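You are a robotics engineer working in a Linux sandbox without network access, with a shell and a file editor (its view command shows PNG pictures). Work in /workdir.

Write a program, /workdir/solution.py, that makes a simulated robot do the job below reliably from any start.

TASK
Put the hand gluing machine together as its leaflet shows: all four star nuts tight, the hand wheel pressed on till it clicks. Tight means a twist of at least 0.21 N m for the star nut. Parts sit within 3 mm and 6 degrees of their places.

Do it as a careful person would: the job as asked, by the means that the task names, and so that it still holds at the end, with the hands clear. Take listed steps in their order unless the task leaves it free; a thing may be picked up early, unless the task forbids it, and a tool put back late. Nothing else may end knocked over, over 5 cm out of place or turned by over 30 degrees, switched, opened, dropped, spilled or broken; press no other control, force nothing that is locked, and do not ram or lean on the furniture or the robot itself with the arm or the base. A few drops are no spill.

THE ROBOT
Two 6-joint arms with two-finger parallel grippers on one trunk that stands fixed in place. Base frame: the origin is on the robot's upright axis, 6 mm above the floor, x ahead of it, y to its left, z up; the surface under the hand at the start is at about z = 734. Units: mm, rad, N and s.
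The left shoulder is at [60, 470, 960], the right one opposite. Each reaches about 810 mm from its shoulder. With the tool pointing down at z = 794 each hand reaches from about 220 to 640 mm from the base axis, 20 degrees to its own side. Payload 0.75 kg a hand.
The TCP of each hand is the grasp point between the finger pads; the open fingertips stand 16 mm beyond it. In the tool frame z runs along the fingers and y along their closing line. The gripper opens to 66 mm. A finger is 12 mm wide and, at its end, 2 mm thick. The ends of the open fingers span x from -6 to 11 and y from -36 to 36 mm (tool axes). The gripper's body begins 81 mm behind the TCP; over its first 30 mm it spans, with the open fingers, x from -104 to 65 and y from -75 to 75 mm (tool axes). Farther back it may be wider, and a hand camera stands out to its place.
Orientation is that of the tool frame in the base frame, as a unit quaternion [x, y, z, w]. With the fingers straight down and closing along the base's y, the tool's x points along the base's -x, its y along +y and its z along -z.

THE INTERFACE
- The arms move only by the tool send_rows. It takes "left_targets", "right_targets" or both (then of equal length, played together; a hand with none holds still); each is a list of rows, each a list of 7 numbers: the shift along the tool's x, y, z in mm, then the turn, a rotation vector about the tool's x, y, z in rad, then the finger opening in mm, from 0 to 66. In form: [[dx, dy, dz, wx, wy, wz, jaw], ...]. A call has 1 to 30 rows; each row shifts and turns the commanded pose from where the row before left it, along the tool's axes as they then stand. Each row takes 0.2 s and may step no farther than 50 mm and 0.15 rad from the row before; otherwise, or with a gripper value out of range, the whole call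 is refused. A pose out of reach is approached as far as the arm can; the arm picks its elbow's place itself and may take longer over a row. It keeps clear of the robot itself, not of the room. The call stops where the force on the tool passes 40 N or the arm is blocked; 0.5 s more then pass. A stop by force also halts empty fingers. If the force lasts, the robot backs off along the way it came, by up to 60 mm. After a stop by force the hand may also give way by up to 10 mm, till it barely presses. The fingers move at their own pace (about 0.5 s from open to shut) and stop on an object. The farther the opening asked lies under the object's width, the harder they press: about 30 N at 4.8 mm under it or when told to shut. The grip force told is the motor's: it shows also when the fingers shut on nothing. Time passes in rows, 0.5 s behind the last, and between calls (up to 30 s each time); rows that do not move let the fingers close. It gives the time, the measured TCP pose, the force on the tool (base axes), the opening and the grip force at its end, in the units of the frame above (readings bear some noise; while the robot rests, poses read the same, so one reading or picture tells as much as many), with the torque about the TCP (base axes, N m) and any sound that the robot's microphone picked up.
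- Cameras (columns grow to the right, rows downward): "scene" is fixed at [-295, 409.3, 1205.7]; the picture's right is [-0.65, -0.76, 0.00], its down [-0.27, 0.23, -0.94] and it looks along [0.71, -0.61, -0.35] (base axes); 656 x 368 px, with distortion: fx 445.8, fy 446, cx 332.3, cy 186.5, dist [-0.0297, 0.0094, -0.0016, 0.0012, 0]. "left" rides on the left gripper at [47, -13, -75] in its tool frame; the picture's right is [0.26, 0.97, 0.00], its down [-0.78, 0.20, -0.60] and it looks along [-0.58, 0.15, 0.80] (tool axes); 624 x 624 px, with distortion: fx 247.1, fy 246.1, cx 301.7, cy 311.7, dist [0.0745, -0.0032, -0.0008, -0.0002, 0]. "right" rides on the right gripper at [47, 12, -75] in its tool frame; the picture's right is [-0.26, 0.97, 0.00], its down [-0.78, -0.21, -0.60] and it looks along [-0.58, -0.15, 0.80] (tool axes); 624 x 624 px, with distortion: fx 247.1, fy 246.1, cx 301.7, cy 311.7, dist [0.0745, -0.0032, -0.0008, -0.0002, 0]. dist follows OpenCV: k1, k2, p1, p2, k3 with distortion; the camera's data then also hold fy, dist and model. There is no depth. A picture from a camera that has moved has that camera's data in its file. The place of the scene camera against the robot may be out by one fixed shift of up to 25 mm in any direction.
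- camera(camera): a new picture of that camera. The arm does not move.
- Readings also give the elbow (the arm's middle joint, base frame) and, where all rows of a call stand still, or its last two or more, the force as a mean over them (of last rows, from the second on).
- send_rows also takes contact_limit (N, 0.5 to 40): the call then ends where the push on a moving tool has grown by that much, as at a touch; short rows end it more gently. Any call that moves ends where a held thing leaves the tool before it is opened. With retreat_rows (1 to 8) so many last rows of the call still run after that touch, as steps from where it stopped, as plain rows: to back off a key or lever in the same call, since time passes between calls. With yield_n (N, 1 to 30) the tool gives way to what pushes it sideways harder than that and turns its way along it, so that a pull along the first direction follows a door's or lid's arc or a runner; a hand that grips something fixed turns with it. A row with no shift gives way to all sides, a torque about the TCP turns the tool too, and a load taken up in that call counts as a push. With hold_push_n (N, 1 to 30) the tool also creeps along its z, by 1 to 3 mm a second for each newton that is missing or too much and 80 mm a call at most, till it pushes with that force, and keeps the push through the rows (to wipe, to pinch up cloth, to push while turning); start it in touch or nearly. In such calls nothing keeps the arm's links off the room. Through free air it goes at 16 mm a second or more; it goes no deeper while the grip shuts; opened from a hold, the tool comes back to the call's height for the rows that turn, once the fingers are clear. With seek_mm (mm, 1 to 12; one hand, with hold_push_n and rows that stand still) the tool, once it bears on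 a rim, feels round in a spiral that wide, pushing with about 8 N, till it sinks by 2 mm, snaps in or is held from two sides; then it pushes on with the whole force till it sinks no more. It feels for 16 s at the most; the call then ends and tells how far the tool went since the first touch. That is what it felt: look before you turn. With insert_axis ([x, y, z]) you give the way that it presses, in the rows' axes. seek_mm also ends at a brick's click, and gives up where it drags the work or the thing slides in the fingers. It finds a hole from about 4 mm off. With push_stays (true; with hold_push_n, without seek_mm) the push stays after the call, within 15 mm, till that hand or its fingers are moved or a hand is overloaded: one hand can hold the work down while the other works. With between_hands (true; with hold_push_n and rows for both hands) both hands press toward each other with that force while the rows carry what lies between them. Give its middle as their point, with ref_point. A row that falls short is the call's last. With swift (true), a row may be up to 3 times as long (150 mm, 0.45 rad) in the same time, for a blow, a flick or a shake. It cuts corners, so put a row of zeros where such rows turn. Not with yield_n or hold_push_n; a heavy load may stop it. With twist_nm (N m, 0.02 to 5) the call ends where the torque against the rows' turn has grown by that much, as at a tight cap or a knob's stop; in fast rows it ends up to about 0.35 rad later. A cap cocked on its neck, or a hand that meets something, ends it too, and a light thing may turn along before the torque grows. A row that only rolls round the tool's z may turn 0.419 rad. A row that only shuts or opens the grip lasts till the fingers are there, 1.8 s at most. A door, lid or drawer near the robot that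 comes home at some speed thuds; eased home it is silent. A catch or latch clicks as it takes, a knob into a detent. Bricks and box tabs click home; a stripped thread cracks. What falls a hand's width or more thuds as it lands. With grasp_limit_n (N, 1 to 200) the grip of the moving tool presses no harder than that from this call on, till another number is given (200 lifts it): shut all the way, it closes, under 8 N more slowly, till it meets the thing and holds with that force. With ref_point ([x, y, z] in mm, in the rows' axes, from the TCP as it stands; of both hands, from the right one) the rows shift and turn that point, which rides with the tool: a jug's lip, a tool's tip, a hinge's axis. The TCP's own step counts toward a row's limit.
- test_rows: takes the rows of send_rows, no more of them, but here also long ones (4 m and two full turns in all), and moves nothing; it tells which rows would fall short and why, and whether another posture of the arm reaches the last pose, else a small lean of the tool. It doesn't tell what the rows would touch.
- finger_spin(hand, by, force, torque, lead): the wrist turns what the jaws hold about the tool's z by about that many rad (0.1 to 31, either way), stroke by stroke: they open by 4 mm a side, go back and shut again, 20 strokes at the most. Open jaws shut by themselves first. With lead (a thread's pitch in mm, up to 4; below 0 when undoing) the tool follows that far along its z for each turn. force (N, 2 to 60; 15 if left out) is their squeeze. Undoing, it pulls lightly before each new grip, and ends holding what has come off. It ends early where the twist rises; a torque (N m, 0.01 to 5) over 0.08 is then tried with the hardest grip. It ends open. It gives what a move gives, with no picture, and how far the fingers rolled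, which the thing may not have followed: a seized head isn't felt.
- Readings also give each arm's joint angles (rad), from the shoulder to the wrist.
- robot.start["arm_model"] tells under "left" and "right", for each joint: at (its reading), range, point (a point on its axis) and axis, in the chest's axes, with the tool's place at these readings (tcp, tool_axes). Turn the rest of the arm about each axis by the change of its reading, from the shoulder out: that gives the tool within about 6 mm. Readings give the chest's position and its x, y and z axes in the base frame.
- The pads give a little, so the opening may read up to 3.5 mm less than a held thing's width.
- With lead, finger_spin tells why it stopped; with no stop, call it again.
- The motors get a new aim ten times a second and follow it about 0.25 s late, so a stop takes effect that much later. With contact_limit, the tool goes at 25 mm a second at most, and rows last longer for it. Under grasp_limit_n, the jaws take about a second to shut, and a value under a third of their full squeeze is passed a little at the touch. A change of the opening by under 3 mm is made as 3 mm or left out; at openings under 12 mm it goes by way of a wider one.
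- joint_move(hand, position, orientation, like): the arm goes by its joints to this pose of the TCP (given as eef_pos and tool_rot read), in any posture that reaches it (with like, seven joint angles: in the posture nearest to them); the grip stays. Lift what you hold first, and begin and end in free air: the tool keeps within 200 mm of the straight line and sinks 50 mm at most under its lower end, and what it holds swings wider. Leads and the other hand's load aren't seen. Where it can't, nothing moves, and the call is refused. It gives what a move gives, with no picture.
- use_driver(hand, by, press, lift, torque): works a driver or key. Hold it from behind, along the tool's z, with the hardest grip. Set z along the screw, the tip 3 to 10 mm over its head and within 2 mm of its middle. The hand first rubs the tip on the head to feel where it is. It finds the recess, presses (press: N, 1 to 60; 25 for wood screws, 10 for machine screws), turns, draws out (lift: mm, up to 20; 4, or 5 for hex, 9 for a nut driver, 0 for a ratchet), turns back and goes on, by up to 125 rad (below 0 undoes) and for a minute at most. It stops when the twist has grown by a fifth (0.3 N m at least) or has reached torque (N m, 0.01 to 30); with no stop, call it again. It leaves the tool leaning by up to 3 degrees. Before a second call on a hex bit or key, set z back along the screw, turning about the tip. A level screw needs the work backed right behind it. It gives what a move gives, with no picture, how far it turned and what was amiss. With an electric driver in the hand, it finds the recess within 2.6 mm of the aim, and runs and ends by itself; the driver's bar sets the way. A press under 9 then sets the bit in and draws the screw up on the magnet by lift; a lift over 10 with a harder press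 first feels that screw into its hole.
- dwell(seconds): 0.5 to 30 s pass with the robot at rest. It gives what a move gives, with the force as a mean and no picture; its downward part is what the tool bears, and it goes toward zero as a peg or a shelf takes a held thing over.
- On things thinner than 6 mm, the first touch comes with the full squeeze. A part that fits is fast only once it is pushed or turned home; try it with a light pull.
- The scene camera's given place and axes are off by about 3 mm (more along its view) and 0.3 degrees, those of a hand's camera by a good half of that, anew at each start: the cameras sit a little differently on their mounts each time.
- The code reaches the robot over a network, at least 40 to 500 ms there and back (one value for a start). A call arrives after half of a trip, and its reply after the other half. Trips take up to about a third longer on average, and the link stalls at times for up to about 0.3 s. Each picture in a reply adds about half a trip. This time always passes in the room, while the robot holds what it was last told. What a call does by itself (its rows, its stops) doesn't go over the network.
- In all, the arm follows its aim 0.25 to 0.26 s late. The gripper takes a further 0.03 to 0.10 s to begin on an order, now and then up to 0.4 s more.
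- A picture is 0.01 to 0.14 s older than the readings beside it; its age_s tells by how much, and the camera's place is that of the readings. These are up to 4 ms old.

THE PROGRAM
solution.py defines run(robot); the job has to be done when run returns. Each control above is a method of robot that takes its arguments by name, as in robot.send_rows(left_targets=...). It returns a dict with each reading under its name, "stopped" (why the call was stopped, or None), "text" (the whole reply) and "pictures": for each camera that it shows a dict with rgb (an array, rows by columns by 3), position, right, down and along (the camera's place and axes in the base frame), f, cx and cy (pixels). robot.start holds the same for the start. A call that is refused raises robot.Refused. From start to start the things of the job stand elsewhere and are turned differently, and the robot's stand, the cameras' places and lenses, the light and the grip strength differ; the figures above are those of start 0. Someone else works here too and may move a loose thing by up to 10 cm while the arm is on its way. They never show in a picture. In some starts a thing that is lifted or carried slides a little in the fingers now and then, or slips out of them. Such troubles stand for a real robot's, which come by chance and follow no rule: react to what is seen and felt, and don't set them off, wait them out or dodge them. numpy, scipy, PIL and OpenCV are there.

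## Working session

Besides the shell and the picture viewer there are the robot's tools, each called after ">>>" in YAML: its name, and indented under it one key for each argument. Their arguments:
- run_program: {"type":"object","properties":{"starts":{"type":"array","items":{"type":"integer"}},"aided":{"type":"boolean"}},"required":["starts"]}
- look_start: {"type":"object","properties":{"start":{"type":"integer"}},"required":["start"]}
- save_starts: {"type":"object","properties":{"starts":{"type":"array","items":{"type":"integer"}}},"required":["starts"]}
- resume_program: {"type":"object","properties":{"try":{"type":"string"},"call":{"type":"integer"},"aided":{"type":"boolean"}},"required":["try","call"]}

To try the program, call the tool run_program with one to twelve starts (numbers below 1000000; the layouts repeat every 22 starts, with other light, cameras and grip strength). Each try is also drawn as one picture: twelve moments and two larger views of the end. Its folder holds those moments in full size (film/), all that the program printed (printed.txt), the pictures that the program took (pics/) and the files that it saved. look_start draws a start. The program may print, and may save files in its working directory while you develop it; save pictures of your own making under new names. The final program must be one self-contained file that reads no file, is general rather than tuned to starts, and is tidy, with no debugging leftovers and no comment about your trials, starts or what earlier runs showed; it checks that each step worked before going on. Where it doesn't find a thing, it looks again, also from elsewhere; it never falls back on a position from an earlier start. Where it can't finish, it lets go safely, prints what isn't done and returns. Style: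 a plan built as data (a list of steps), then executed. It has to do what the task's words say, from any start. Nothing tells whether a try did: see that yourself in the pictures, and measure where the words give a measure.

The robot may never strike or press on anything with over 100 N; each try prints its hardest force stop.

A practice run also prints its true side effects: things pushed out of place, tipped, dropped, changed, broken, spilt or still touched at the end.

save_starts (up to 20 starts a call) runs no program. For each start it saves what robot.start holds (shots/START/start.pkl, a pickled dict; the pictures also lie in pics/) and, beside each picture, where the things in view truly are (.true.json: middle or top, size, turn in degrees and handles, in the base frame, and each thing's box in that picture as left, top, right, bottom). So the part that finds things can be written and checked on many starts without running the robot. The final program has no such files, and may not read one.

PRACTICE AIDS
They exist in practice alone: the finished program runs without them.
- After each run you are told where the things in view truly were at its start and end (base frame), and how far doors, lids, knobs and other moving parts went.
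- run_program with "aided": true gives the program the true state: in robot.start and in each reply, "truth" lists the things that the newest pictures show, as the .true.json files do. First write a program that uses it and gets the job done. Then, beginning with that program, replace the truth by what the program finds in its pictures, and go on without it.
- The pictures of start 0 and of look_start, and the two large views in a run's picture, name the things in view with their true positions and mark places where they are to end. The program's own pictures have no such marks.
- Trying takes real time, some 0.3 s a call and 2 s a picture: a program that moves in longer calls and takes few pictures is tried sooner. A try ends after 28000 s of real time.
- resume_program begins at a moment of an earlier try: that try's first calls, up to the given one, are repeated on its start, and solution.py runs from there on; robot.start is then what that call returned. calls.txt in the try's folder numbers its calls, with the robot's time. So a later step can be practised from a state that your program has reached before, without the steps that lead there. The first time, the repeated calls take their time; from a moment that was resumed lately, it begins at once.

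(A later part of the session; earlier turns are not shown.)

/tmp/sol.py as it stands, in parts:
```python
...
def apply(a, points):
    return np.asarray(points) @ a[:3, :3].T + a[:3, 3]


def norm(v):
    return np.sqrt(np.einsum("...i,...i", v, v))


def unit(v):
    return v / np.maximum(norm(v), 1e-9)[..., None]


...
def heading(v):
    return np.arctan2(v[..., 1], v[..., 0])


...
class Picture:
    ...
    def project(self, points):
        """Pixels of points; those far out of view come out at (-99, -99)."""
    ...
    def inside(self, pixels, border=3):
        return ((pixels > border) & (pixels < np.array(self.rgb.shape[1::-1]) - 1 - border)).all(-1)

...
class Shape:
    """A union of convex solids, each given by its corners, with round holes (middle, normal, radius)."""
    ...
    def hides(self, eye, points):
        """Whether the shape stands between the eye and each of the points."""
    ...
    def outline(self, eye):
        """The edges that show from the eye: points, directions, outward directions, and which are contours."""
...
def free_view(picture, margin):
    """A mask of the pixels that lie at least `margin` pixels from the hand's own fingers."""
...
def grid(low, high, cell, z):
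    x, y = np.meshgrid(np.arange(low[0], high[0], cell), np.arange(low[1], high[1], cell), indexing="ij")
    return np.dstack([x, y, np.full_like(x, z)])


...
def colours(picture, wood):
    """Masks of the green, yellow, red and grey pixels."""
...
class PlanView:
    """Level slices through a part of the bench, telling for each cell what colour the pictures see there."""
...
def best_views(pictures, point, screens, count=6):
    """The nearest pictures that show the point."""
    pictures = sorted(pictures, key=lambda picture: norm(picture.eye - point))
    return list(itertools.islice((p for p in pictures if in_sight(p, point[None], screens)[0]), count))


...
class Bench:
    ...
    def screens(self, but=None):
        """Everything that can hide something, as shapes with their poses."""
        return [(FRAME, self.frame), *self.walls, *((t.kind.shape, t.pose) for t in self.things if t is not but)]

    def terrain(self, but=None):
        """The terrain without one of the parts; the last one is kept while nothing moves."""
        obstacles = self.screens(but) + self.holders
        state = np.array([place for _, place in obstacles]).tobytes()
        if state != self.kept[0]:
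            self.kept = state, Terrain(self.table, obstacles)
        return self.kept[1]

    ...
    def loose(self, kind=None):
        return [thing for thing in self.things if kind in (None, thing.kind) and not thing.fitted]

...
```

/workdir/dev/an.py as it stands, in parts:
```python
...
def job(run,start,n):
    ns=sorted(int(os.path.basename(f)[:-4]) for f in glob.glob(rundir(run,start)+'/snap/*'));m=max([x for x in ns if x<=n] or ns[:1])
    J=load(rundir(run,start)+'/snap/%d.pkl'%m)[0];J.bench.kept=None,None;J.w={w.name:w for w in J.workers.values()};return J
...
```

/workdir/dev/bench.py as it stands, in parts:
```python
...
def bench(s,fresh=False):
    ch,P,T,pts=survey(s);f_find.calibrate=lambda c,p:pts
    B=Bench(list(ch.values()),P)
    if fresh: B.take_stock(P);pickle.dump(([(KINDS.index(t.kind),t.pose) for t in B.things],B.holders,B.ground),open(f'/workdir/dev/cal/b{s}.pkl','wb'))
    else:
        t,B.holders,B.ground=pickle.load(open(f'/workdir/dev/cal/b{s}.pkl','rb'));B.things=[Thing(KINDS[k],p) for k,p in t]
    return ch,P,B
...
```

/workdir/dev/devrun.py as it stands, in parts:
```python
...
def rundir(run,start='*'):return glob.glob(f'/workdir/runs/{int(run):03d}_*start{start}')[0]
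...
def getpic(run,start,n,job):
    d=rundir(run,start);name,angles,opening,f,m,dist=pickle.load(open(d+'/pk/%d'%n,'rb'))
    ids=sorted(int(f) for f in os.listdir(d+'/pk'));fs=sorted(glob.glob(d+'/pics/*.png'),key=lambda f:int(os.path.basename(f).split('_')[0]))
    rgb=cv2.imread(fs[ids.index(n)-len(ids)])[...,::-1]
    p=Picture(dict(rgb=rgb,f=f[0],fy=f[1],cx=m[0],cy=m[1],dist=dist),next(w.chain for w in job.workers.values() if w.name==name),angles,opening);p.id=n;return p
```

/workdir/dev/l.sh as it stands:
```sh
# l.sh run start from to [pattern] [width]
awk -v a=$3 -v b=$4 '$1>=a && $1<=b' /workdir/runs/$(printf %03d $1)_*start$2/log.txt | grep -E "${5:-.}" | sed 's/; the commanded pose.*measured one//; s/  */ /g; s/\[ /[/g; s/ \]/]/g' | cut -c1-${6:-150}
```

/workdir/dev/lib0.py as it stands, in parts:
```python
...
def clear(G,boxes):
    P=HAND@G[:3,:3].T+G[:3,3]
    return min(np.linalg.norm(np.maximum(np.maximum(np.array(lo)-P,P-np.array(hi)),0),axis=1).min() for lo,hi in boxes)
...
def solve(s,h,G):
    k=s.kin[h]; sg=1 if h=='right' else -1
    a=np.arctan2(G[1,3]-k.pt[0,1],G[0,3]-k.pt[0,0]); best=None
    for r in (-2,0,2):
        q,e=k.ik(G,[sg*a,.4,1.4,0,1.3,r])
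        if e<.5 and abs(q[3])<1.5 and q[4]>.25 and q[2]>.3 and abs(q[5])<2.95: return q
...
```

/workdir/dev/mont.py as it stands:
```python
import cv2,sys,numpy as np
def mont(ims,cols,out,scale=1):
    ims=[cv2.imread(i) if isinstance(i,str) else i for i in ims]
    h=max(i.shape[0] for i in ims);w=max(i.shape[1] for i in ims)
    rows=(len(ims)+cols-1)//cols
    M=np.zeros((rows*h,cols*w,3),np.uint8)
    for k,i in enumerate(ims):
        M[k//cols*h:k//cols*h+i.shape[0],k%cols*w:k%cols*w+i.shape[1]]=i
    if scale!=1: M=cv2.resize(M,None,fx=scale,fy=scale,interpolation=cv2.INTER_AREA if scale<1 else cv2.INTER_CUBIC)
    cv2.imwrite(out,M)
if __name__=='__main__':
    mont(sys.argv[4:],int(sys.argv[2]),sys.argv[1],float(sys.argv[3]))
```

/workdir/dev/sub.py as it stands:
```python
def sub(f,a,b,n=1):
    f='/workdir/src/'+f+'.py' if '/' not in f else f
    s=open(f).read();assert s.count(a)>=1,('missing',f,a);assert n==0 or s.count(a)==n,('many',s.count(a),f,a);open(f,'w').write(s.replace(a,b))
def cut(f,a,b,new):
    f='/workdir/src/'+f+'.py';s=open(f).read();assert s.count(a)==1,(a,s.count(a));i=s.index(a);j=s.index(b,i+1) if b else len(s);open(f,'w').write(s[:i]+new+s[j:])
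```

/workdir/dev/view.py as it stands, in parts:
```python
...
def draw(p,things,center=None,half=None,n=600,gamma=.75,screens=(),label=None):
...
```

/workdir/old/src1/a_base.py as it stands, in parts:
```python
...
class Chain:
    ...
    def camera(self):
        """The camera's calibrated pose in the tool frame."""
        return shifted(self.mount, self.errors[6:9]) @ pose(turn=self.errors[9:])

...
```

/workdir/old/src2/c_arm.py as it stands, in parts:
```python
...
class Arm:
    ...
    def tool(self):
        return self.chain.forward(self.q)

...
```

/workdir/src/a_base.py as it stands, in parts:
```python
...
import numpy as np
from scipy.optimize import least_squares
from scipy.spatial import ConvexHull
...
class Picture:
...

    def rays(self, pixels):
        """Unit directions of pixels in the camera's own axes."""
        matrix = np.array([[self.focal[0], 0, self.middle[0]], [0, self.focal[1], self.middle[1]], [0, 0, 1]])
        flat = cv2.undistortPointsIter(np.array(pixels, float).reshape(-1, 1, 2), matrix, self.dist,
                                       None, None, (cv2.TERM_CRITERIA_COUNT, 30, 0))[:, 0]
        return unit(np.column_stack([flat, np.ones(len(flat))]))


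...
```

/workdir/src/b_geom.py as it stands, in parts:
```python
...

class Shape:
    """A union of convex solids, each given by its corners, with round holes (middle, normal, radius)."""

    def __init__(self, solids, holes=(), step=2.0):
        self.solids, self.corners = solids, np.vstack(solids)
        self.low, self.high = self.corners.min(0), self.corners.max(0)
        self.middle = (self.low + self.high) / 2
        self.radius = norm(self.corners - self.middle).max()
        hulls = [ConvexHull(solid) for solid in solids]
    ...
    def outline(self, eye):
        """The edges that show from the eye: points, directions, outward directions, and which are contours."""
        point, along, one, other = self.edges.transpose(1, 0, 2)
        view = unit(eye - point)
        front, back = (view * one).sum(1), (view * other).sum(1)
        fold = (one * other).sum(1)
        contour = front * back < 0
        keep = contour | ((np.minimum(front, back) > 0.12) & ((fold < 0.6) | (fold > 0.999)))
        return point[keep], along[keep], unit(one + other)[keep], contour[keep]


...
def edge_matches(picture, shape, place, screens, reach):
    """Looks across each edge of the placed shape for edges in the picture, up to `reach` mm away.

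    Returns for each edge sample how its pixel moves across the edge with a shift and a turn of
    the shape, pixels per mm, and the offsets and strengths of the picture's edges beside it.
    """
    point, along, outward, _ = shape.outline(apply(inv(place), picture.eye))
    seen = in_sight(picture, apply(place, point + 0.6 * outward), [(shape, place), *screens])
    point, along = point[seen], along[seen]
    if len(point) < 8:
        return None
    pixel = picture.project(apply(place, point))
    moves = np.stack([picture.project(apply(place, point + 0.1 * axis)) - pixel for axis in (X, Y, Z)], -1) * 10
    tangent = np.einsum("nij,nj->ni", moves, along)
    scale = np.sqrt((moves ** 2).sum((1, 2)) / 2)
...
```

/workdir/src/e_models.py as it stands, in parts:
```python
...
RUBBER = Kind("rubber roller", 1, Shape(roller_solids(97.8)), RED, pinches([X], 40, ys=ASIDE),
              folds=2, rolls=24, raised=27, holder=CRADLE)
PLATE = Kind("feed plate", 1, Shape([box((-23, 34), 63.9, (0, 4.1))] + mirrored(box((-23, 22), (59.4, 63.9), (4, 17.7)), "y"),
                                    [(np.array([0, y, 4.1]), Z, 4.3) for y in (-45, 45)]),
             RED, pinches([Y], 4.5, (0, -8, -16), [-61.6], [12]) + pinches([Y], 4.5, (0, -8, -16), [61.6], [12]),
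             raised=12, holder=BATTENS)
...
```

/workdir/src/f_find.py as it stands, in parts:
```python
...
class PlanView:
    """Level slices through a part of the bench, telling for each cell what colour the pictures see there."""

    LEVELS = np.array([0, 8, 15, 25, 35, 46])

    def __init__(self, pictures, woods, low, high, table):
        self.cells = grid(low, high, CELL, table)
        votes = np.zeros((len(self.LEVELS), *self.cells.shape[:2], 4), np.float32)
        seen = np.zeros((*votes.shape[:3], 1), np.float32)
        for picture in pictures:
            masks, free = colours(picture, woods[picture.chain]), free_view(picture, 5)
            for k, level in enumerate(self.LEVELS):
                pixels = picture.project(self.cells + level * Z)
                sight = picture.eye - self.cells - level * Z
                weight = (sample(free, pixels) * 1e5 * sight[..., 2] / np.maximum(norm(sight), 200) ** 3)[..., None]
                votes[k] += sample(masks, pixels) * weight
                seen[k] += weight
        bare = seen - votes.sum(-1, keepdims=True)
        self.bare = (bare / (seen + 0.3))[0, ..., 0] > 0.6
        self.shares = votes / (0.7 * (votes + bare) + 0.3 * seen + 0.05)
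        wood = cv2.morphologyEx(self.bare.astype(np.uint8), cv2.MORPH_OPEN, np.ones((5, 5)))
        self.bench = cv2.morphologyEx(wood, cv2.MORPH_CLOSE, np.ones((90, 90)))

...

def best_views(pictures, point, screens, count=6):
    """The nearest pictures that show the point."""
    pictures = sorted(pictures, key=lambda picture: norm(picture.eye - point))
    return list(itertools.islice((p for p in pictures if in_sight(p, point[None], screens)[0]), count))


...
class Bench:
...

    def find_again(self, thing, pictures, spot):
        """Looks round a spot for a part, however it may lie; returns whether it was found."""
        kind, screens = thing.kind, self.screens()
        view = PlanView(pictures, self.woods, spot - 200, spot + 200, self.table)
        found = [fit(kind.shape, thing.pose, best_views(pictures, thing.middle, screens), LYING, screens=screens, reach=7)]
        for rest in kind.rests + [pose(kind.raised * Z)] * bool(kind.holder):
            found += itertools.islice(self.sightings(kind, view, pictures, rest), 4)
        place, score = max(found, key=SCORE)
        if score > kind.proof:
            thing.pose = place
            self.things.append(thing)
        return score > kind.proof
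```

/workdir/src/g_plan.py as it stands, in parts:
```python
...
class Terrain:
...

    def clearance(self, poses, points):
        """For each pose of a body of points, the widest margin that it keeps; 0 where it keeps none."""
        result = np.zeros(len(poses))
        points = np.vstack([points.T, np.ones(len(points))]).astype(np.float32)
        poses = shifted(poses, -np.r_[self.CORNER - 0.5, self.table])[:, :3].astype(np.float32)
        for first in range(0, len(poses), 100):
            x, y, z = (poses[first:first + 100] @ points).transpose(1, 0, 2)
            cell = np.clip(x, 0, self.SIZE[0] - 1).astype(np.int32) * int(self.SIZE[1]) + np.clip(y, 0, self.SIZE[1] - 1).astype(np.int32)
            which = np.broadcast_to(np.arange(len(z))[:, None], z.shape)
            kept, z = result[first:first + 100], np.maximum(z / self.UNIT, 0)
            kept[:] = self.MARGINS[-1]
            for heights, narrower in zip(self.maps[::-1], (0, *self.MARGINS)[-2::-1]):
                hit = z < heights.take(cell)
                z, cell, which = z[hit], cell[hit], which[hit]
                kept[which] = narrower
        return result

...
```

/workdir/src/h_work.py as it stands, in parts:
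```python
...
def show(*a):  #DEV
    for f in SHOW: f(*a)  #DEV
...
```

```bash
cd /workdir/dev && cat view.py | head -30; cat > t21.py <<'E'
from an import *
from mont import mont
run,st=21,0
J=job(run,st,900);B=J.bench
ids=[int(f) for f in os.listdir(rundir(run,st)+'/pk') if int(f)>280]
P=[getpic(run,st,n,J) for n in sorted(ids)]
out=[]
import e_models as E
for k,(sh,pl) in enumerate(B.holders):
    kind=[t.kind for t in job(run,st,0).bench.things if t.kind.holder][k]
    if kind is RUBBER or kind is PLATE:continue
    sh=Shape(list(kind.holder),step=4);c=apply(pl,sh.middle)
    V=best_views(P,c,B.screens()[:3],30);V=[p for p in V if norm(p.project(c)-312)<200]
    for p in V[:8:2]:out.append(draw(p,[(Shape(list(kk.kind.holder),step=4),q) for kk,(_,q) in zip([t for t in job(run,st,0).bench.things if t.kind.holder],B.holders)],center=c,half=sh.radius*1.25,n=450,label=kind.name))
mont(out,4,'/tmp/a.png')
E
rm -f /tmp/a.png; OMP_NUM_THREADS=1 python t21.py
```

```text
import sys;sys.path[:0]=['/workdir/src','/workdir/dev']
from e_models import *
from mont import mont
np.set_printoptions(suppress=True,precision=1,linewidth=220)
def plane(p,F,o,a,b,ra,rb,s,grid=10,gamma=1):
    A,B=np.meshgrid(np.arange(ra[0],ra[1],s),np.arange(rb[1],rb[0],-s));W=apply(F,np.array(o)+A[...,None]*np.array(a)+B[...,None]*np.array(b))
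    im=cv2.remap(p.rgb[...,::-1],p.project(W).astype('f4'),None,cv2.INTER_CUBIC);im=(255*(im/255)**gamma).astype('u1')
    if grid:
        ov=im.copy()
        for v in range(-1000,1000,grid):
            x=int(round((v-ra[0])/s));y=int(round((rb[1]-v)/s))
            cv2.line(ov,(x,0),(x,9999),(255,255,0));cv2.line(ov,(0,y),(9999,y),(255,255,0))
        im=cv2.addWeighted(im,.75,ov,.25,0)
        for v in range(-1000,1000,grid*(2 if grid/s<36 else 1)):
            cv2.putText(im,str(v),(int((v-ra[0])/s)-8,12),0,.4,(0,0,255));cv2.putText(im,str(v),(0,int((rb[1]-v)/s)+4),0,.4,(0,0,255))
    return im
def draw(p,things,center=None,half=None,n=600,gamma=.75,screens=(),label=None):
    C=p.eye
    if center is None: c=apply(things[0][1],things[0][0].middle)
    else: c=np.array(center,float)
    half=half or things[0][0].radius*1.25
    d=unit(c-C);a=unit(np.cross(d,Z));b=np.cross(a,d)
    im=plane(p,np.eye(4),c,a,b,(-half,half),(-half,half),2*half/n,0,gamma)[:n,:n].copy()
    for sh,pl in things:
        pt,al,out,_=sh.outline(apply(inv(pl),C));ok=in_sight(p,apply(pl,pt+.6*out),list(things)+list(screens));W=apply(pl,pt[ok])-C
        W=W*(norm(c-C)/(W@d))[:,None]
        for x,y in zip((W@a+half)*n/2/half,(half-W@b)*n/2/half):
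            if abs(x)<9999 and abs(y)<9999: cv2.circle(im,(int(x*16),int(y*16)),12,(255,0,255),-1,cv2.LINE_AA,4)
    cv2.putText(im,str(getattr(p,'id','') if label is None else label),(0,14),0,.5,(0,255,255));return im
def overlay(p,things):
```

View /tmp/a.png

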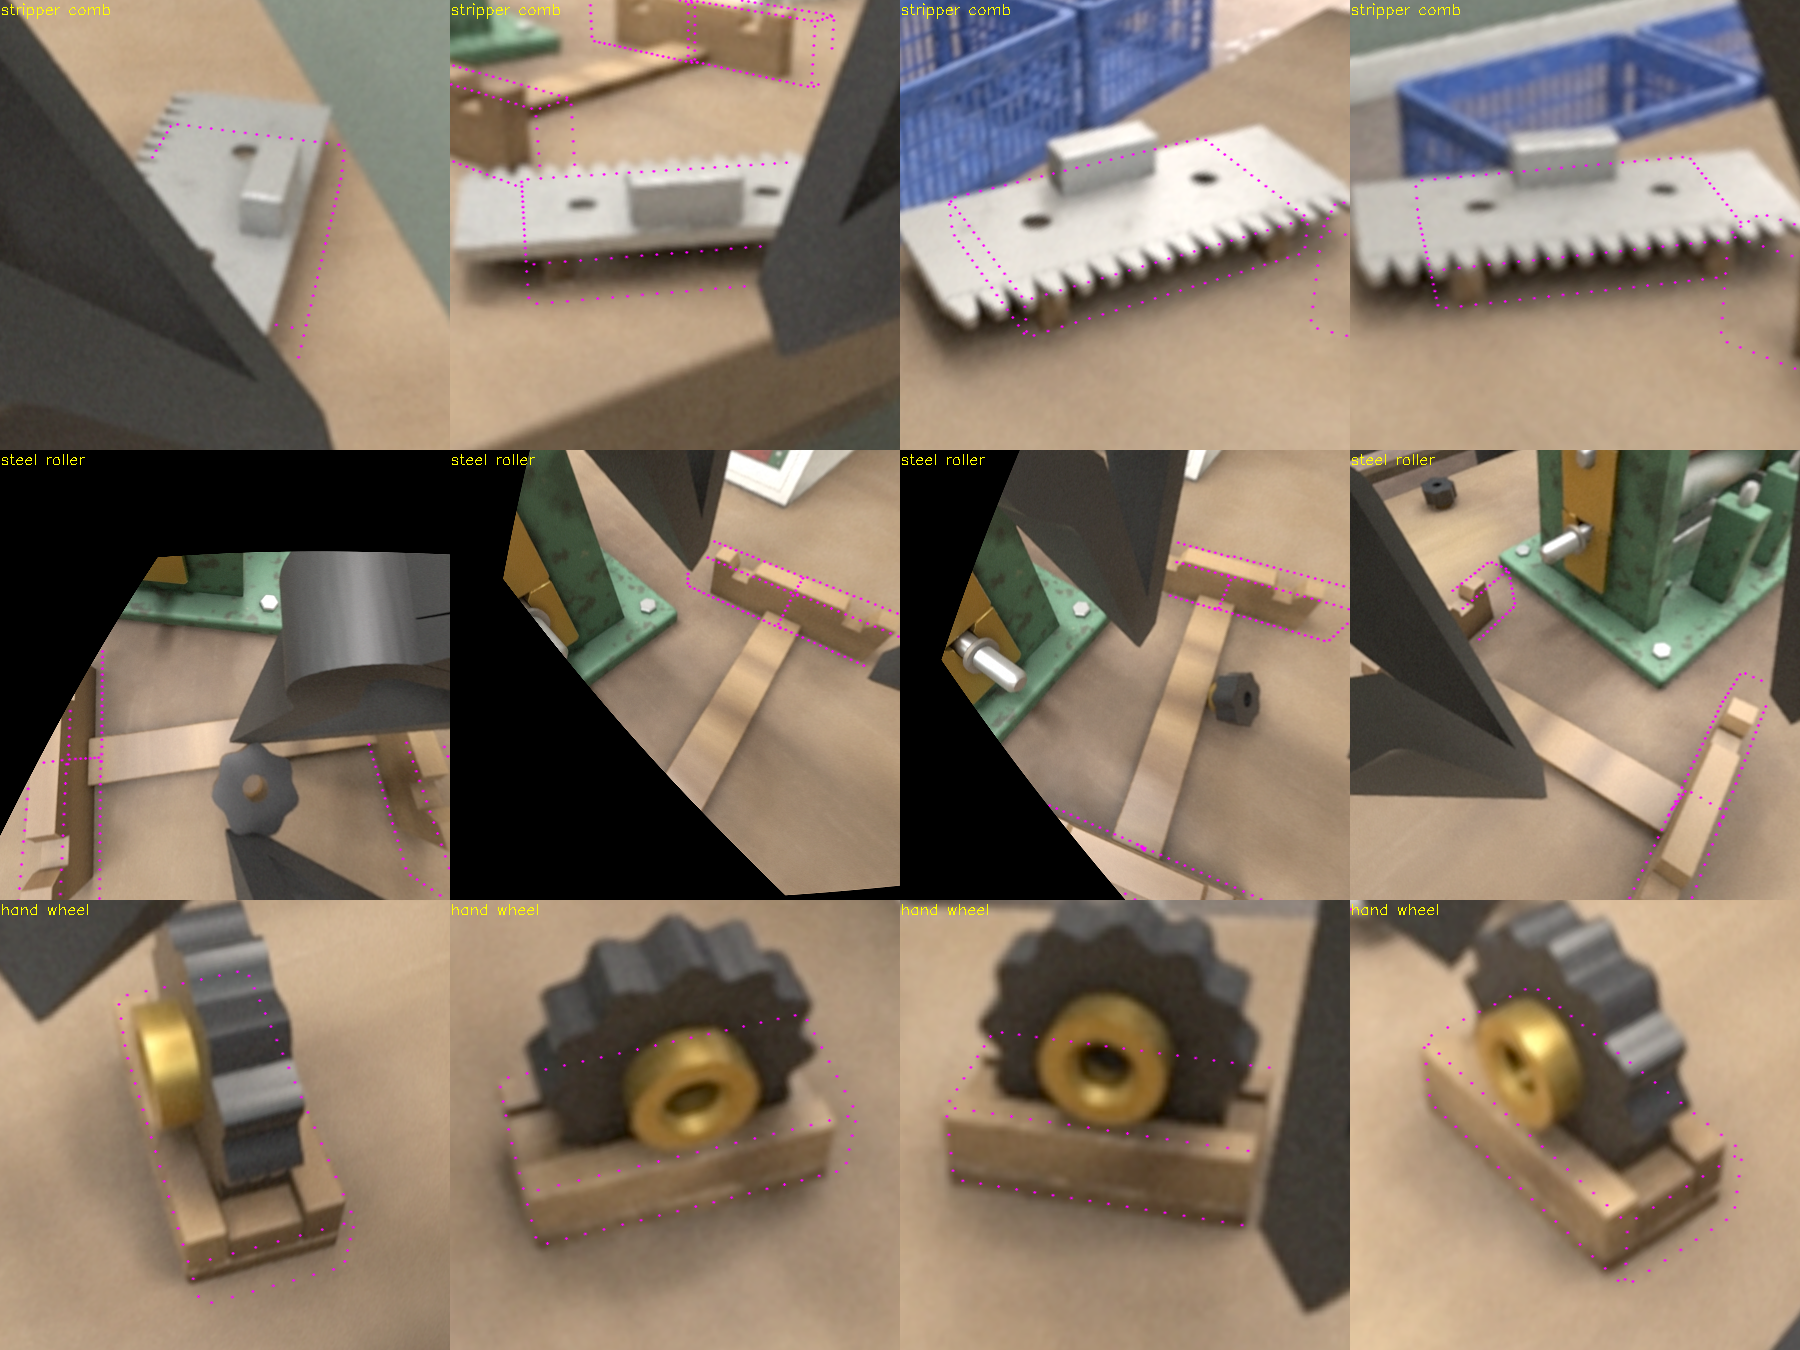

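```bash
cd /workdir && cp -r src old/src_c5 && cd dev && python - <<'E'
from sub import *
sub('a_base','''    def rays(self, pixels):''','''    def edge_distances(self):
        """For each of eight directions, how far each pixel lies from the nearest edge that runs that way."""
        tones = cv2.GaussianBlur(cv2.LUT(self.rgb, self.TONES), (0, 0), 0.8)
        gx, gy = (cv2.Scharr(tones, -1, dx, 1 - dx) for dx in (1, 0))
        plain = cv2.Canny(gx.astype(np.int16), gy.astype(np.int16), 70, 150, L2gradient=True) == 0
        twice = np.arctan2(-2 * (gx * gy).sum(-1), (gy ** 2 - gx ** 2).sum(-1))
        return np.array([cv2.distanceTransform(np.uint8(plain | (np.cos(twice - k * np.pi / 4) < 0.7)), cv2.DIST_L2, 3)
                         for k in range(8)])

    def rays(self, pixels):''')
sub('b_geom','''        contour = front * back < 0
        keep = contour | ((np.minimum(front, back) > 0.12) & ((fold < 0.6) | (fold > 0.999)))
        return point[keep], along[keep], unit(one + other)[keep], contour[keep]
''','''        keep = (front * back < 0) | ((np.minimum(front, back) > 0.12) & ((fold < 0.6) | (fold > 0.999)))
        return point[keep], along[keep], unit(one + other)[keep]

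    @functools.cached_property
    def aspects(self):
        """For each of DIRECTIONS, points on the edges that show, points a little along them, and points inside."""
        found = []
        for eye in self.middle + (130 + self.radius) * DIRECTIONS:
            point, along, outward = self.outline(eye)
            weight = np.cumsum(~self.hides(eye, point + 0.6 * outward) * norm(np.cross(along, unit(eye - point))))
            point, along = (a[np.searchsorted(weight, np.linspace(0.01, 0.99, 48) * weight[-1])] for a in (point, along))
            found.append((point, point + along, 0.85 * point + 0.15 * self.middle))
        return np.array(found)
''')
sub('b_geom','points, directions, outward directions, and which are contours','points, directions and outward directions')
sub('b_geom','point, along, outward, _ =','point, along, outward =')
sub('/workdir/dev/view.py','pt,al,out,_=','pt,al,out=',0)
sub('b_geom','''class Shape:''','''DIRECTIONS = np.array([rot(2.4 * n * Z) @ [np.sqrt(1 - z * z), 0, z] for n, z in enumerate(np.linspace(-1, 1, 240))])


class Shape:''')
sub('f_find','''def best_views(''','''def scattered(shape, places, spread, axes, rng):
    """The poses, each shifted and turned about the shape's middle at random, with a spread along `axes`."""
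    shifts, turns = rng.normal(0, spread.reshape(2, 1, 3), (2, len(places), 3)) @ axes[:3, :3].T
    result = places.copy()
    result[:, :3, :3] = rot(turns) @ places[:, :3, :3]
    result[:, :3, 3] += shifts + (places - result)[:, :3, :3] @ shape.middle
    return result


class Evidence:
    """What one picture says, roughly and quickly, about many poses of a part."""

    def __init__(self, kind, picture, wood):
        self.shape, self.picture = kind.shape, picture
        self.edges, self.colour = picture.edge_distances(), colours(picture, wood)[..., kind.colour].any(-1)
        self.free = np.pad(free_view(picture, 1)[1:-1, 1:-1], 1)

    def scores(self, places, blur):
        """From 0 to 1 for each pose: how well its edges, within about `blur` mm, and its colour show."""
        axes, picture = places[:, :3, :3], self.picture
        eyes = np.einsum("nij,ni->nj", axes, picture.eye - places[:, :3, 3]) - self.shape.middle
        points = self.shape.aspects[(eyes @ DIRECTIONS.T).argmax(1)]
        pixels = picture.project(points @ axes.transpose(0, 2, 1)[:, None] + places[:, None, None, :3, 3])
        (x, _, u), (y, _, v) = np.clip(pixels + 0.5, 0, np.array(self.free.shape[::-1]) - 1).astype(int).transpose(3, 1, 0, 2)
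        misses = self.edges[np.rint(heading(pixels[:, 1] - pixels[:, 0]) * 8 / np.pi).astype(int) % 8, y, x]
        hits = 1 / (1 + (misses / (0.5 + blur * picture.focal[0] / norm(eyes))[:, None]) ** 2)
        edges, colour = (((values * free).sum(1) + 3) / (free.sum(1) + 12)
                         for values, free in ((hits, self.free[y, x]), (self.colour[v, u], self.free[v, u])))
        return edges * (1 + colour) / 2


def best_views(''')
cut('f_find','    def find_again(',None,'''    def likeliest(self, kind, pictures, places, freedom=1.0, axes=np.eye(4)):
        """Lets the best of many poses of a part climb to where the pictures show it; returns a few that differ."""
        def scores(poses, blur):
            return np.concatenate([sum(e.scores(some, blur) for e in evidence) for some in np.array_split(poses, len(poses) // 500 + 1)])

        shape, rng = kind.shape, np.random.default_rng(0)
        evidence = [Evidence(kind, picture, self.woods[picture.chain]) for picture in pictures]
        blurs = np.geomspace(2.5 + shape.radius / 16, 0.6, 20)
        best = scores(places, blurs[0])
        for blur, count in zip(blurs, np.geomspace(500, 40, len(blurs)).astype(int)):
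            places, spread = places[np.argsort(-best)[:count]], 0.7 * blur * freedom * np.repeat([1, 1.4 / shape.radius], 3)
            tries = np.array([places] + [scattered(shape, places, spread, axes, rng) for _ in range(7)])
            values = scores(tries.reshape(-1, 4, 4), blur).reshape(len(tries), -1)
            places, best = tries[values.argmax(0), np.arange(len(places))], values.max(0)
        found = []
        for place in places[np.argsort(-best)]:
            if all(abs((place @ kind.turns - other) * [15, 15, 15, 1]).max((1, 2)).min() > 3 for other in found):
                found.append(place)
        return found[:10]

    def find_again(self, thing, pictures, spot, rng):
        """Looks round a spot for a part, however it may lie; returns its likeliest pose with a score."""
        kind, shape, screens = thing.kind, thing.kind.shape, self.screens()
        view = PlanView(pictures, self.woods, spot - 190, spot + 190, self.table, np.arange(4, 190, 8))
        points = view.cells + view.levels[:, None, None, None] * Z
        odds = np.minimum(view.shares[..., kind.colour].sum(-1), 1) ** 4
        odds[odds > 0.05] *= self.terrain().clear(points[odds > 0.05])
        odds = gaussian_filter(odds, (0.8, *[shape.radius / 3 / CELL] * 2)).astype(float).ravel() ** 3 + 1e-20
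        middles = rng.choice(points.reshape(-1, 3), 24000, p=odds / odds.sum())
        places = rng.choice(kind.rests, len(middles))
        places[:, :3, :3] = rot(np.outer(rng.uniform(0, 2 * np.pi, len(places)), Z)) @ places[:, :3, :3]
        places[::2, :3, :3] = rot(rng.normal(0, 0.35, (len(places) // 2, 3))) @ places[::2, :3, :3]
        places[:, :3, 3] = middles - places[:, :3, :3] @ shape.middle
        places[::8] = scattered(shape, np.array([thing.pose] * len(places[::8])), np.array([6, 6, 10, 0.2, 0.2, 0.2]), np.eye(4), rng)
        return max((fit(shape, guess, pictures, FREE, screens=screens) for guess in self.likeliest(kind, pictures, places)), key=SCORE)
''')
sub('f_find','''    LEVELS = np.array([0, 8, 15, 25, 35, 46])

    def __init__(self, pictures, woods, low, high, table):
        self.cells = grid(low, high, CELL, table)
''','''    def __init__(self, pictures, woods, low, high, table, levels=(0, 8, 15, 25, 35, 46)):
        self.cells, self.levels = grid(low, high, CELL, table), np.array(levels)
''')
sub('f_find','self.LEVELS','self.levels',0)
sub('f_find','SCORE = ','FREE = np.array([6, 6, 6, 0.2, 0.2, 0.2])           # and of one that may lie anyhow\nSCORE = ')
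sub('a_base','from scipy.optimize import least_squares','from scipy.ndimage import gaussian_filter')
sub('g_plan','''    def clearance(self, poses''','''    def clear(self, points):
        """Whether each of the points lies over everything."""
        x, y = np.clip(points[:, :2] - self.CORNER, 0, self.SIZE - 1).astype(int).T
        return points[:, 2] - self.table > self.maps[1][x, y] * self.UNIT

    def clearance(self, poses''')
E
grep -n least_squares ../src/*.py
cat > t22.py <<'E'
from an import *
from mont import mont
out=[]
for run,st,n,kind in eval(sys.argv[1]):
    J=job(run,st,n-1);B=J.bench;ids=sorted(int(f) for f in os.listdir(rundir(run,st)+'/pk'));P=[getpic(run,st,k,J) for k in ids if k<=n][-5:] if 0 else [getpic(run,st,k,J) for k in [k for k in ids if k<=n][-5:]]
    d=np.array([p.tool[:3,:3]@unit(p.chain.camera[:3,2]+.6*Z) for p in P]);A=np.eye(3)-d[:,:,None]*d[:,None];spot=np.linalg.solve(A.sum(0),sum(a@p.eye for a,p in zip(A,P)))
    J2=job(run,st,n+400);c=B.loose(kind);th=max(c,key=lambda t:min([norm(t.middle-o.middle) for o in J2.bench.things]))
    B.things.remove(th);t=time.time()
    for seed in range(2):
        pl,sc=B.find_again(th,P,spot,np.random.default_rng(seed));print(run,st,n,kind.name,apply(pl,kind.shape.middle),np.round(pl[2,:3]*10),'%.2f %.0fs'%(sc,time.time()-t),flush=True)
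    for p in P[:3]:out.append(draw(p,[(kind.shape,pl)],n=300,half=kind.shape.radius*1.6,label='%d %.2f'%(n,sc)))
mont(out,6,'/tmp/a.png')
E
./l.sh 22 8 320 400 "MOVE|TROUBLE|SNAP" 60; ./l.sh 22 10 220 300 "MOVE|TROUBLE|SNAP" 60; for x in "22 8" "22 10" "21 0" "22 4" "22 3" "22 7"; do ./l.sh $x 55 9999 guess | awk '{print $1}' | uniq | tr '\n' ' '; echo; done
```

```text
 328 TROUBLE the right arm was stopped: stopped in row 10 (r
 347 SNAP
 347 MOVE pressure pad None right cost 6.3 drop 0 [9.2 0. 9.
 366 TROUBLE the pressure pad is not where it was
 381 SNAP
 381 MOVE pressure pad in the right slot right cost 5.4 drop
 225 TROUBLE the right arm was stopped: stopped in row 16 (r
 243 SNAP
 243 MOVE bearing block None right cost 61.7 drop 0 [0. 8.5 
 265 SNAP
 265 MOVE bearing block None right cost 61.3 drop 0 [0. 8.5 
 285 SNAP
 285 MOVE bearing block None right cost 61.3 drop 0 [0. 8.5 
347 381 
243 
395 713 728 741 753 767 780 794 805 818 830 843 1020 1035 1048 1061 
72 741 758 769 782 795 813 828 840 870 886 901 913 926 937 950 961 973 986 997 
235 
875 
```

```bash
cd /workdir/dev && rm -f /tmp/a.png; ./l.sh 22 10 240 400 "MOVE|TROUBLE" 140; OMP_NUM_THREADS=1 python t22.py "[(22,6,448,PAD),(21,0,1020,NUT),(22,8,347,PAD),(22,8,381,PAD),(22,10,243,BLOCK),(22,5,525,BAR),(22,9,1146,WHEEL),(22,4,741,NUT),(21,0,395,SPRING),(22,4,72,BLOCK)]"
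```

```text
 243 MOVE bearing block None right cost 61.7 drop 0 [0. 8.5 18.5 -69.3 69.3 69.3] t 453.3
 265 MOVE bearing block None right cost 61.3 drop 0 [0. 8.5 25.5 -69.3 -69.3 -69.3] t 503.7
 285 MOVE bearing block None right cost 61.3 drop 0 [0. 8.5 18.5 -69.3 69.3 69.3] t 538.4
 305 MOVE bearing block None right cost 61.4 drop 0 [0. 7.8 17.1 -76.6 76.6 64.3] t 577.6
 324 MOVE bearing block None right cost 61.4 drop 0 [0. 7.8 17.1 -76.6 76.6 64.3] t 605.8
 345 MOVE bearing block None right cost 61.4 drop 0 [0. 7.8 17.1 -76.6 76.6 64.3] t 634.1
 366 MOVE bearing block None right cost 61.3 drop 0 [0. 8.5 18.5 -69.3 69.3 69.3] t 665.0
 388 MOVE bearing block None right cost 61.3 drop 0 [0. 8.5 25.5 -69.3 -69.3 -69.3] t 697.4
22 6 448 pressure pad [ 387.6 -335.3  896.8] [ 0. -0. 10.] 0.56 3s
22 6 448 pressure pad [ 387.4 -335.2  896.7] [-0.  0. 10.] 0.56 6s
21 0 1020 star nut [ 460.2 -551.9  886.2] [-1. -0. 10.] 0.26 3s
21 0 1020 star nut [ 477.9 -555.6  886.4] [-0.  0. 10.] 0.26 6s
22 8 347 pressure pad [ 320.5 -274.4  857.3] [-1. -0. 10.] 0.33 3s
22 8 347 pressure pad [ 322.3 -288.2  863. ] [10. -0. -0.] 0.39 6s
22 8 381 pressure pad [ 392.3 -250.6  905.1] [-1. -0. 10.] 0.41 3s
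22 8 381 pressure pad [ 389.3 -254.4  904.5] [-1. 10. -2.] 0.45 6s
22 10 243 bearing block [ 269.2 -379.8  873.5] [-1. 10. -0.] 0.35 3s
22 10 243 bearing block [ 270.  -381.6  879. ] [ 1. 10.  0.] 0.33 7s
22 5 525 bridge bar [544.2  95.8 742.8] [ 0.  0. 10.] 0.83 3s
22 5 525 bridge bar [544.2  95.8 742.8] [ 0.  0. 10.] 0.83 6s
22 9 1146 hand wheel [ 350.1 -516.2  811.5] [-2. -0. 10.] 0.34 3s
22 9 1146 hand wheel [ 216.5 -157.7  903.1] [2. 9. 2.] 0.32 6s
22 4 741 star nut [520.9 -49.1 923.7] [-10.  -2.   2.] 0.31 3s
22 4 741 star nut [512.2 -58.8 924.7] [-10.   0.  -0.] 0.30 6s
21 0 395 rubber spring [421.1 -68.2 870. ] [ -0.  -1. -10.] 0.51 3s
21 0 395 rubber spring [421.  -67.8 868.4] [-0. -1. 10.] 0.72 6s
22 4 72 bearing block [444.  -74.2 761. ] [-0. -0. 10.] 0.72 3s
22 4 72 bearing block [444.  -74.2 761. ] [-0. -0. 10.] 0.72 6s
```

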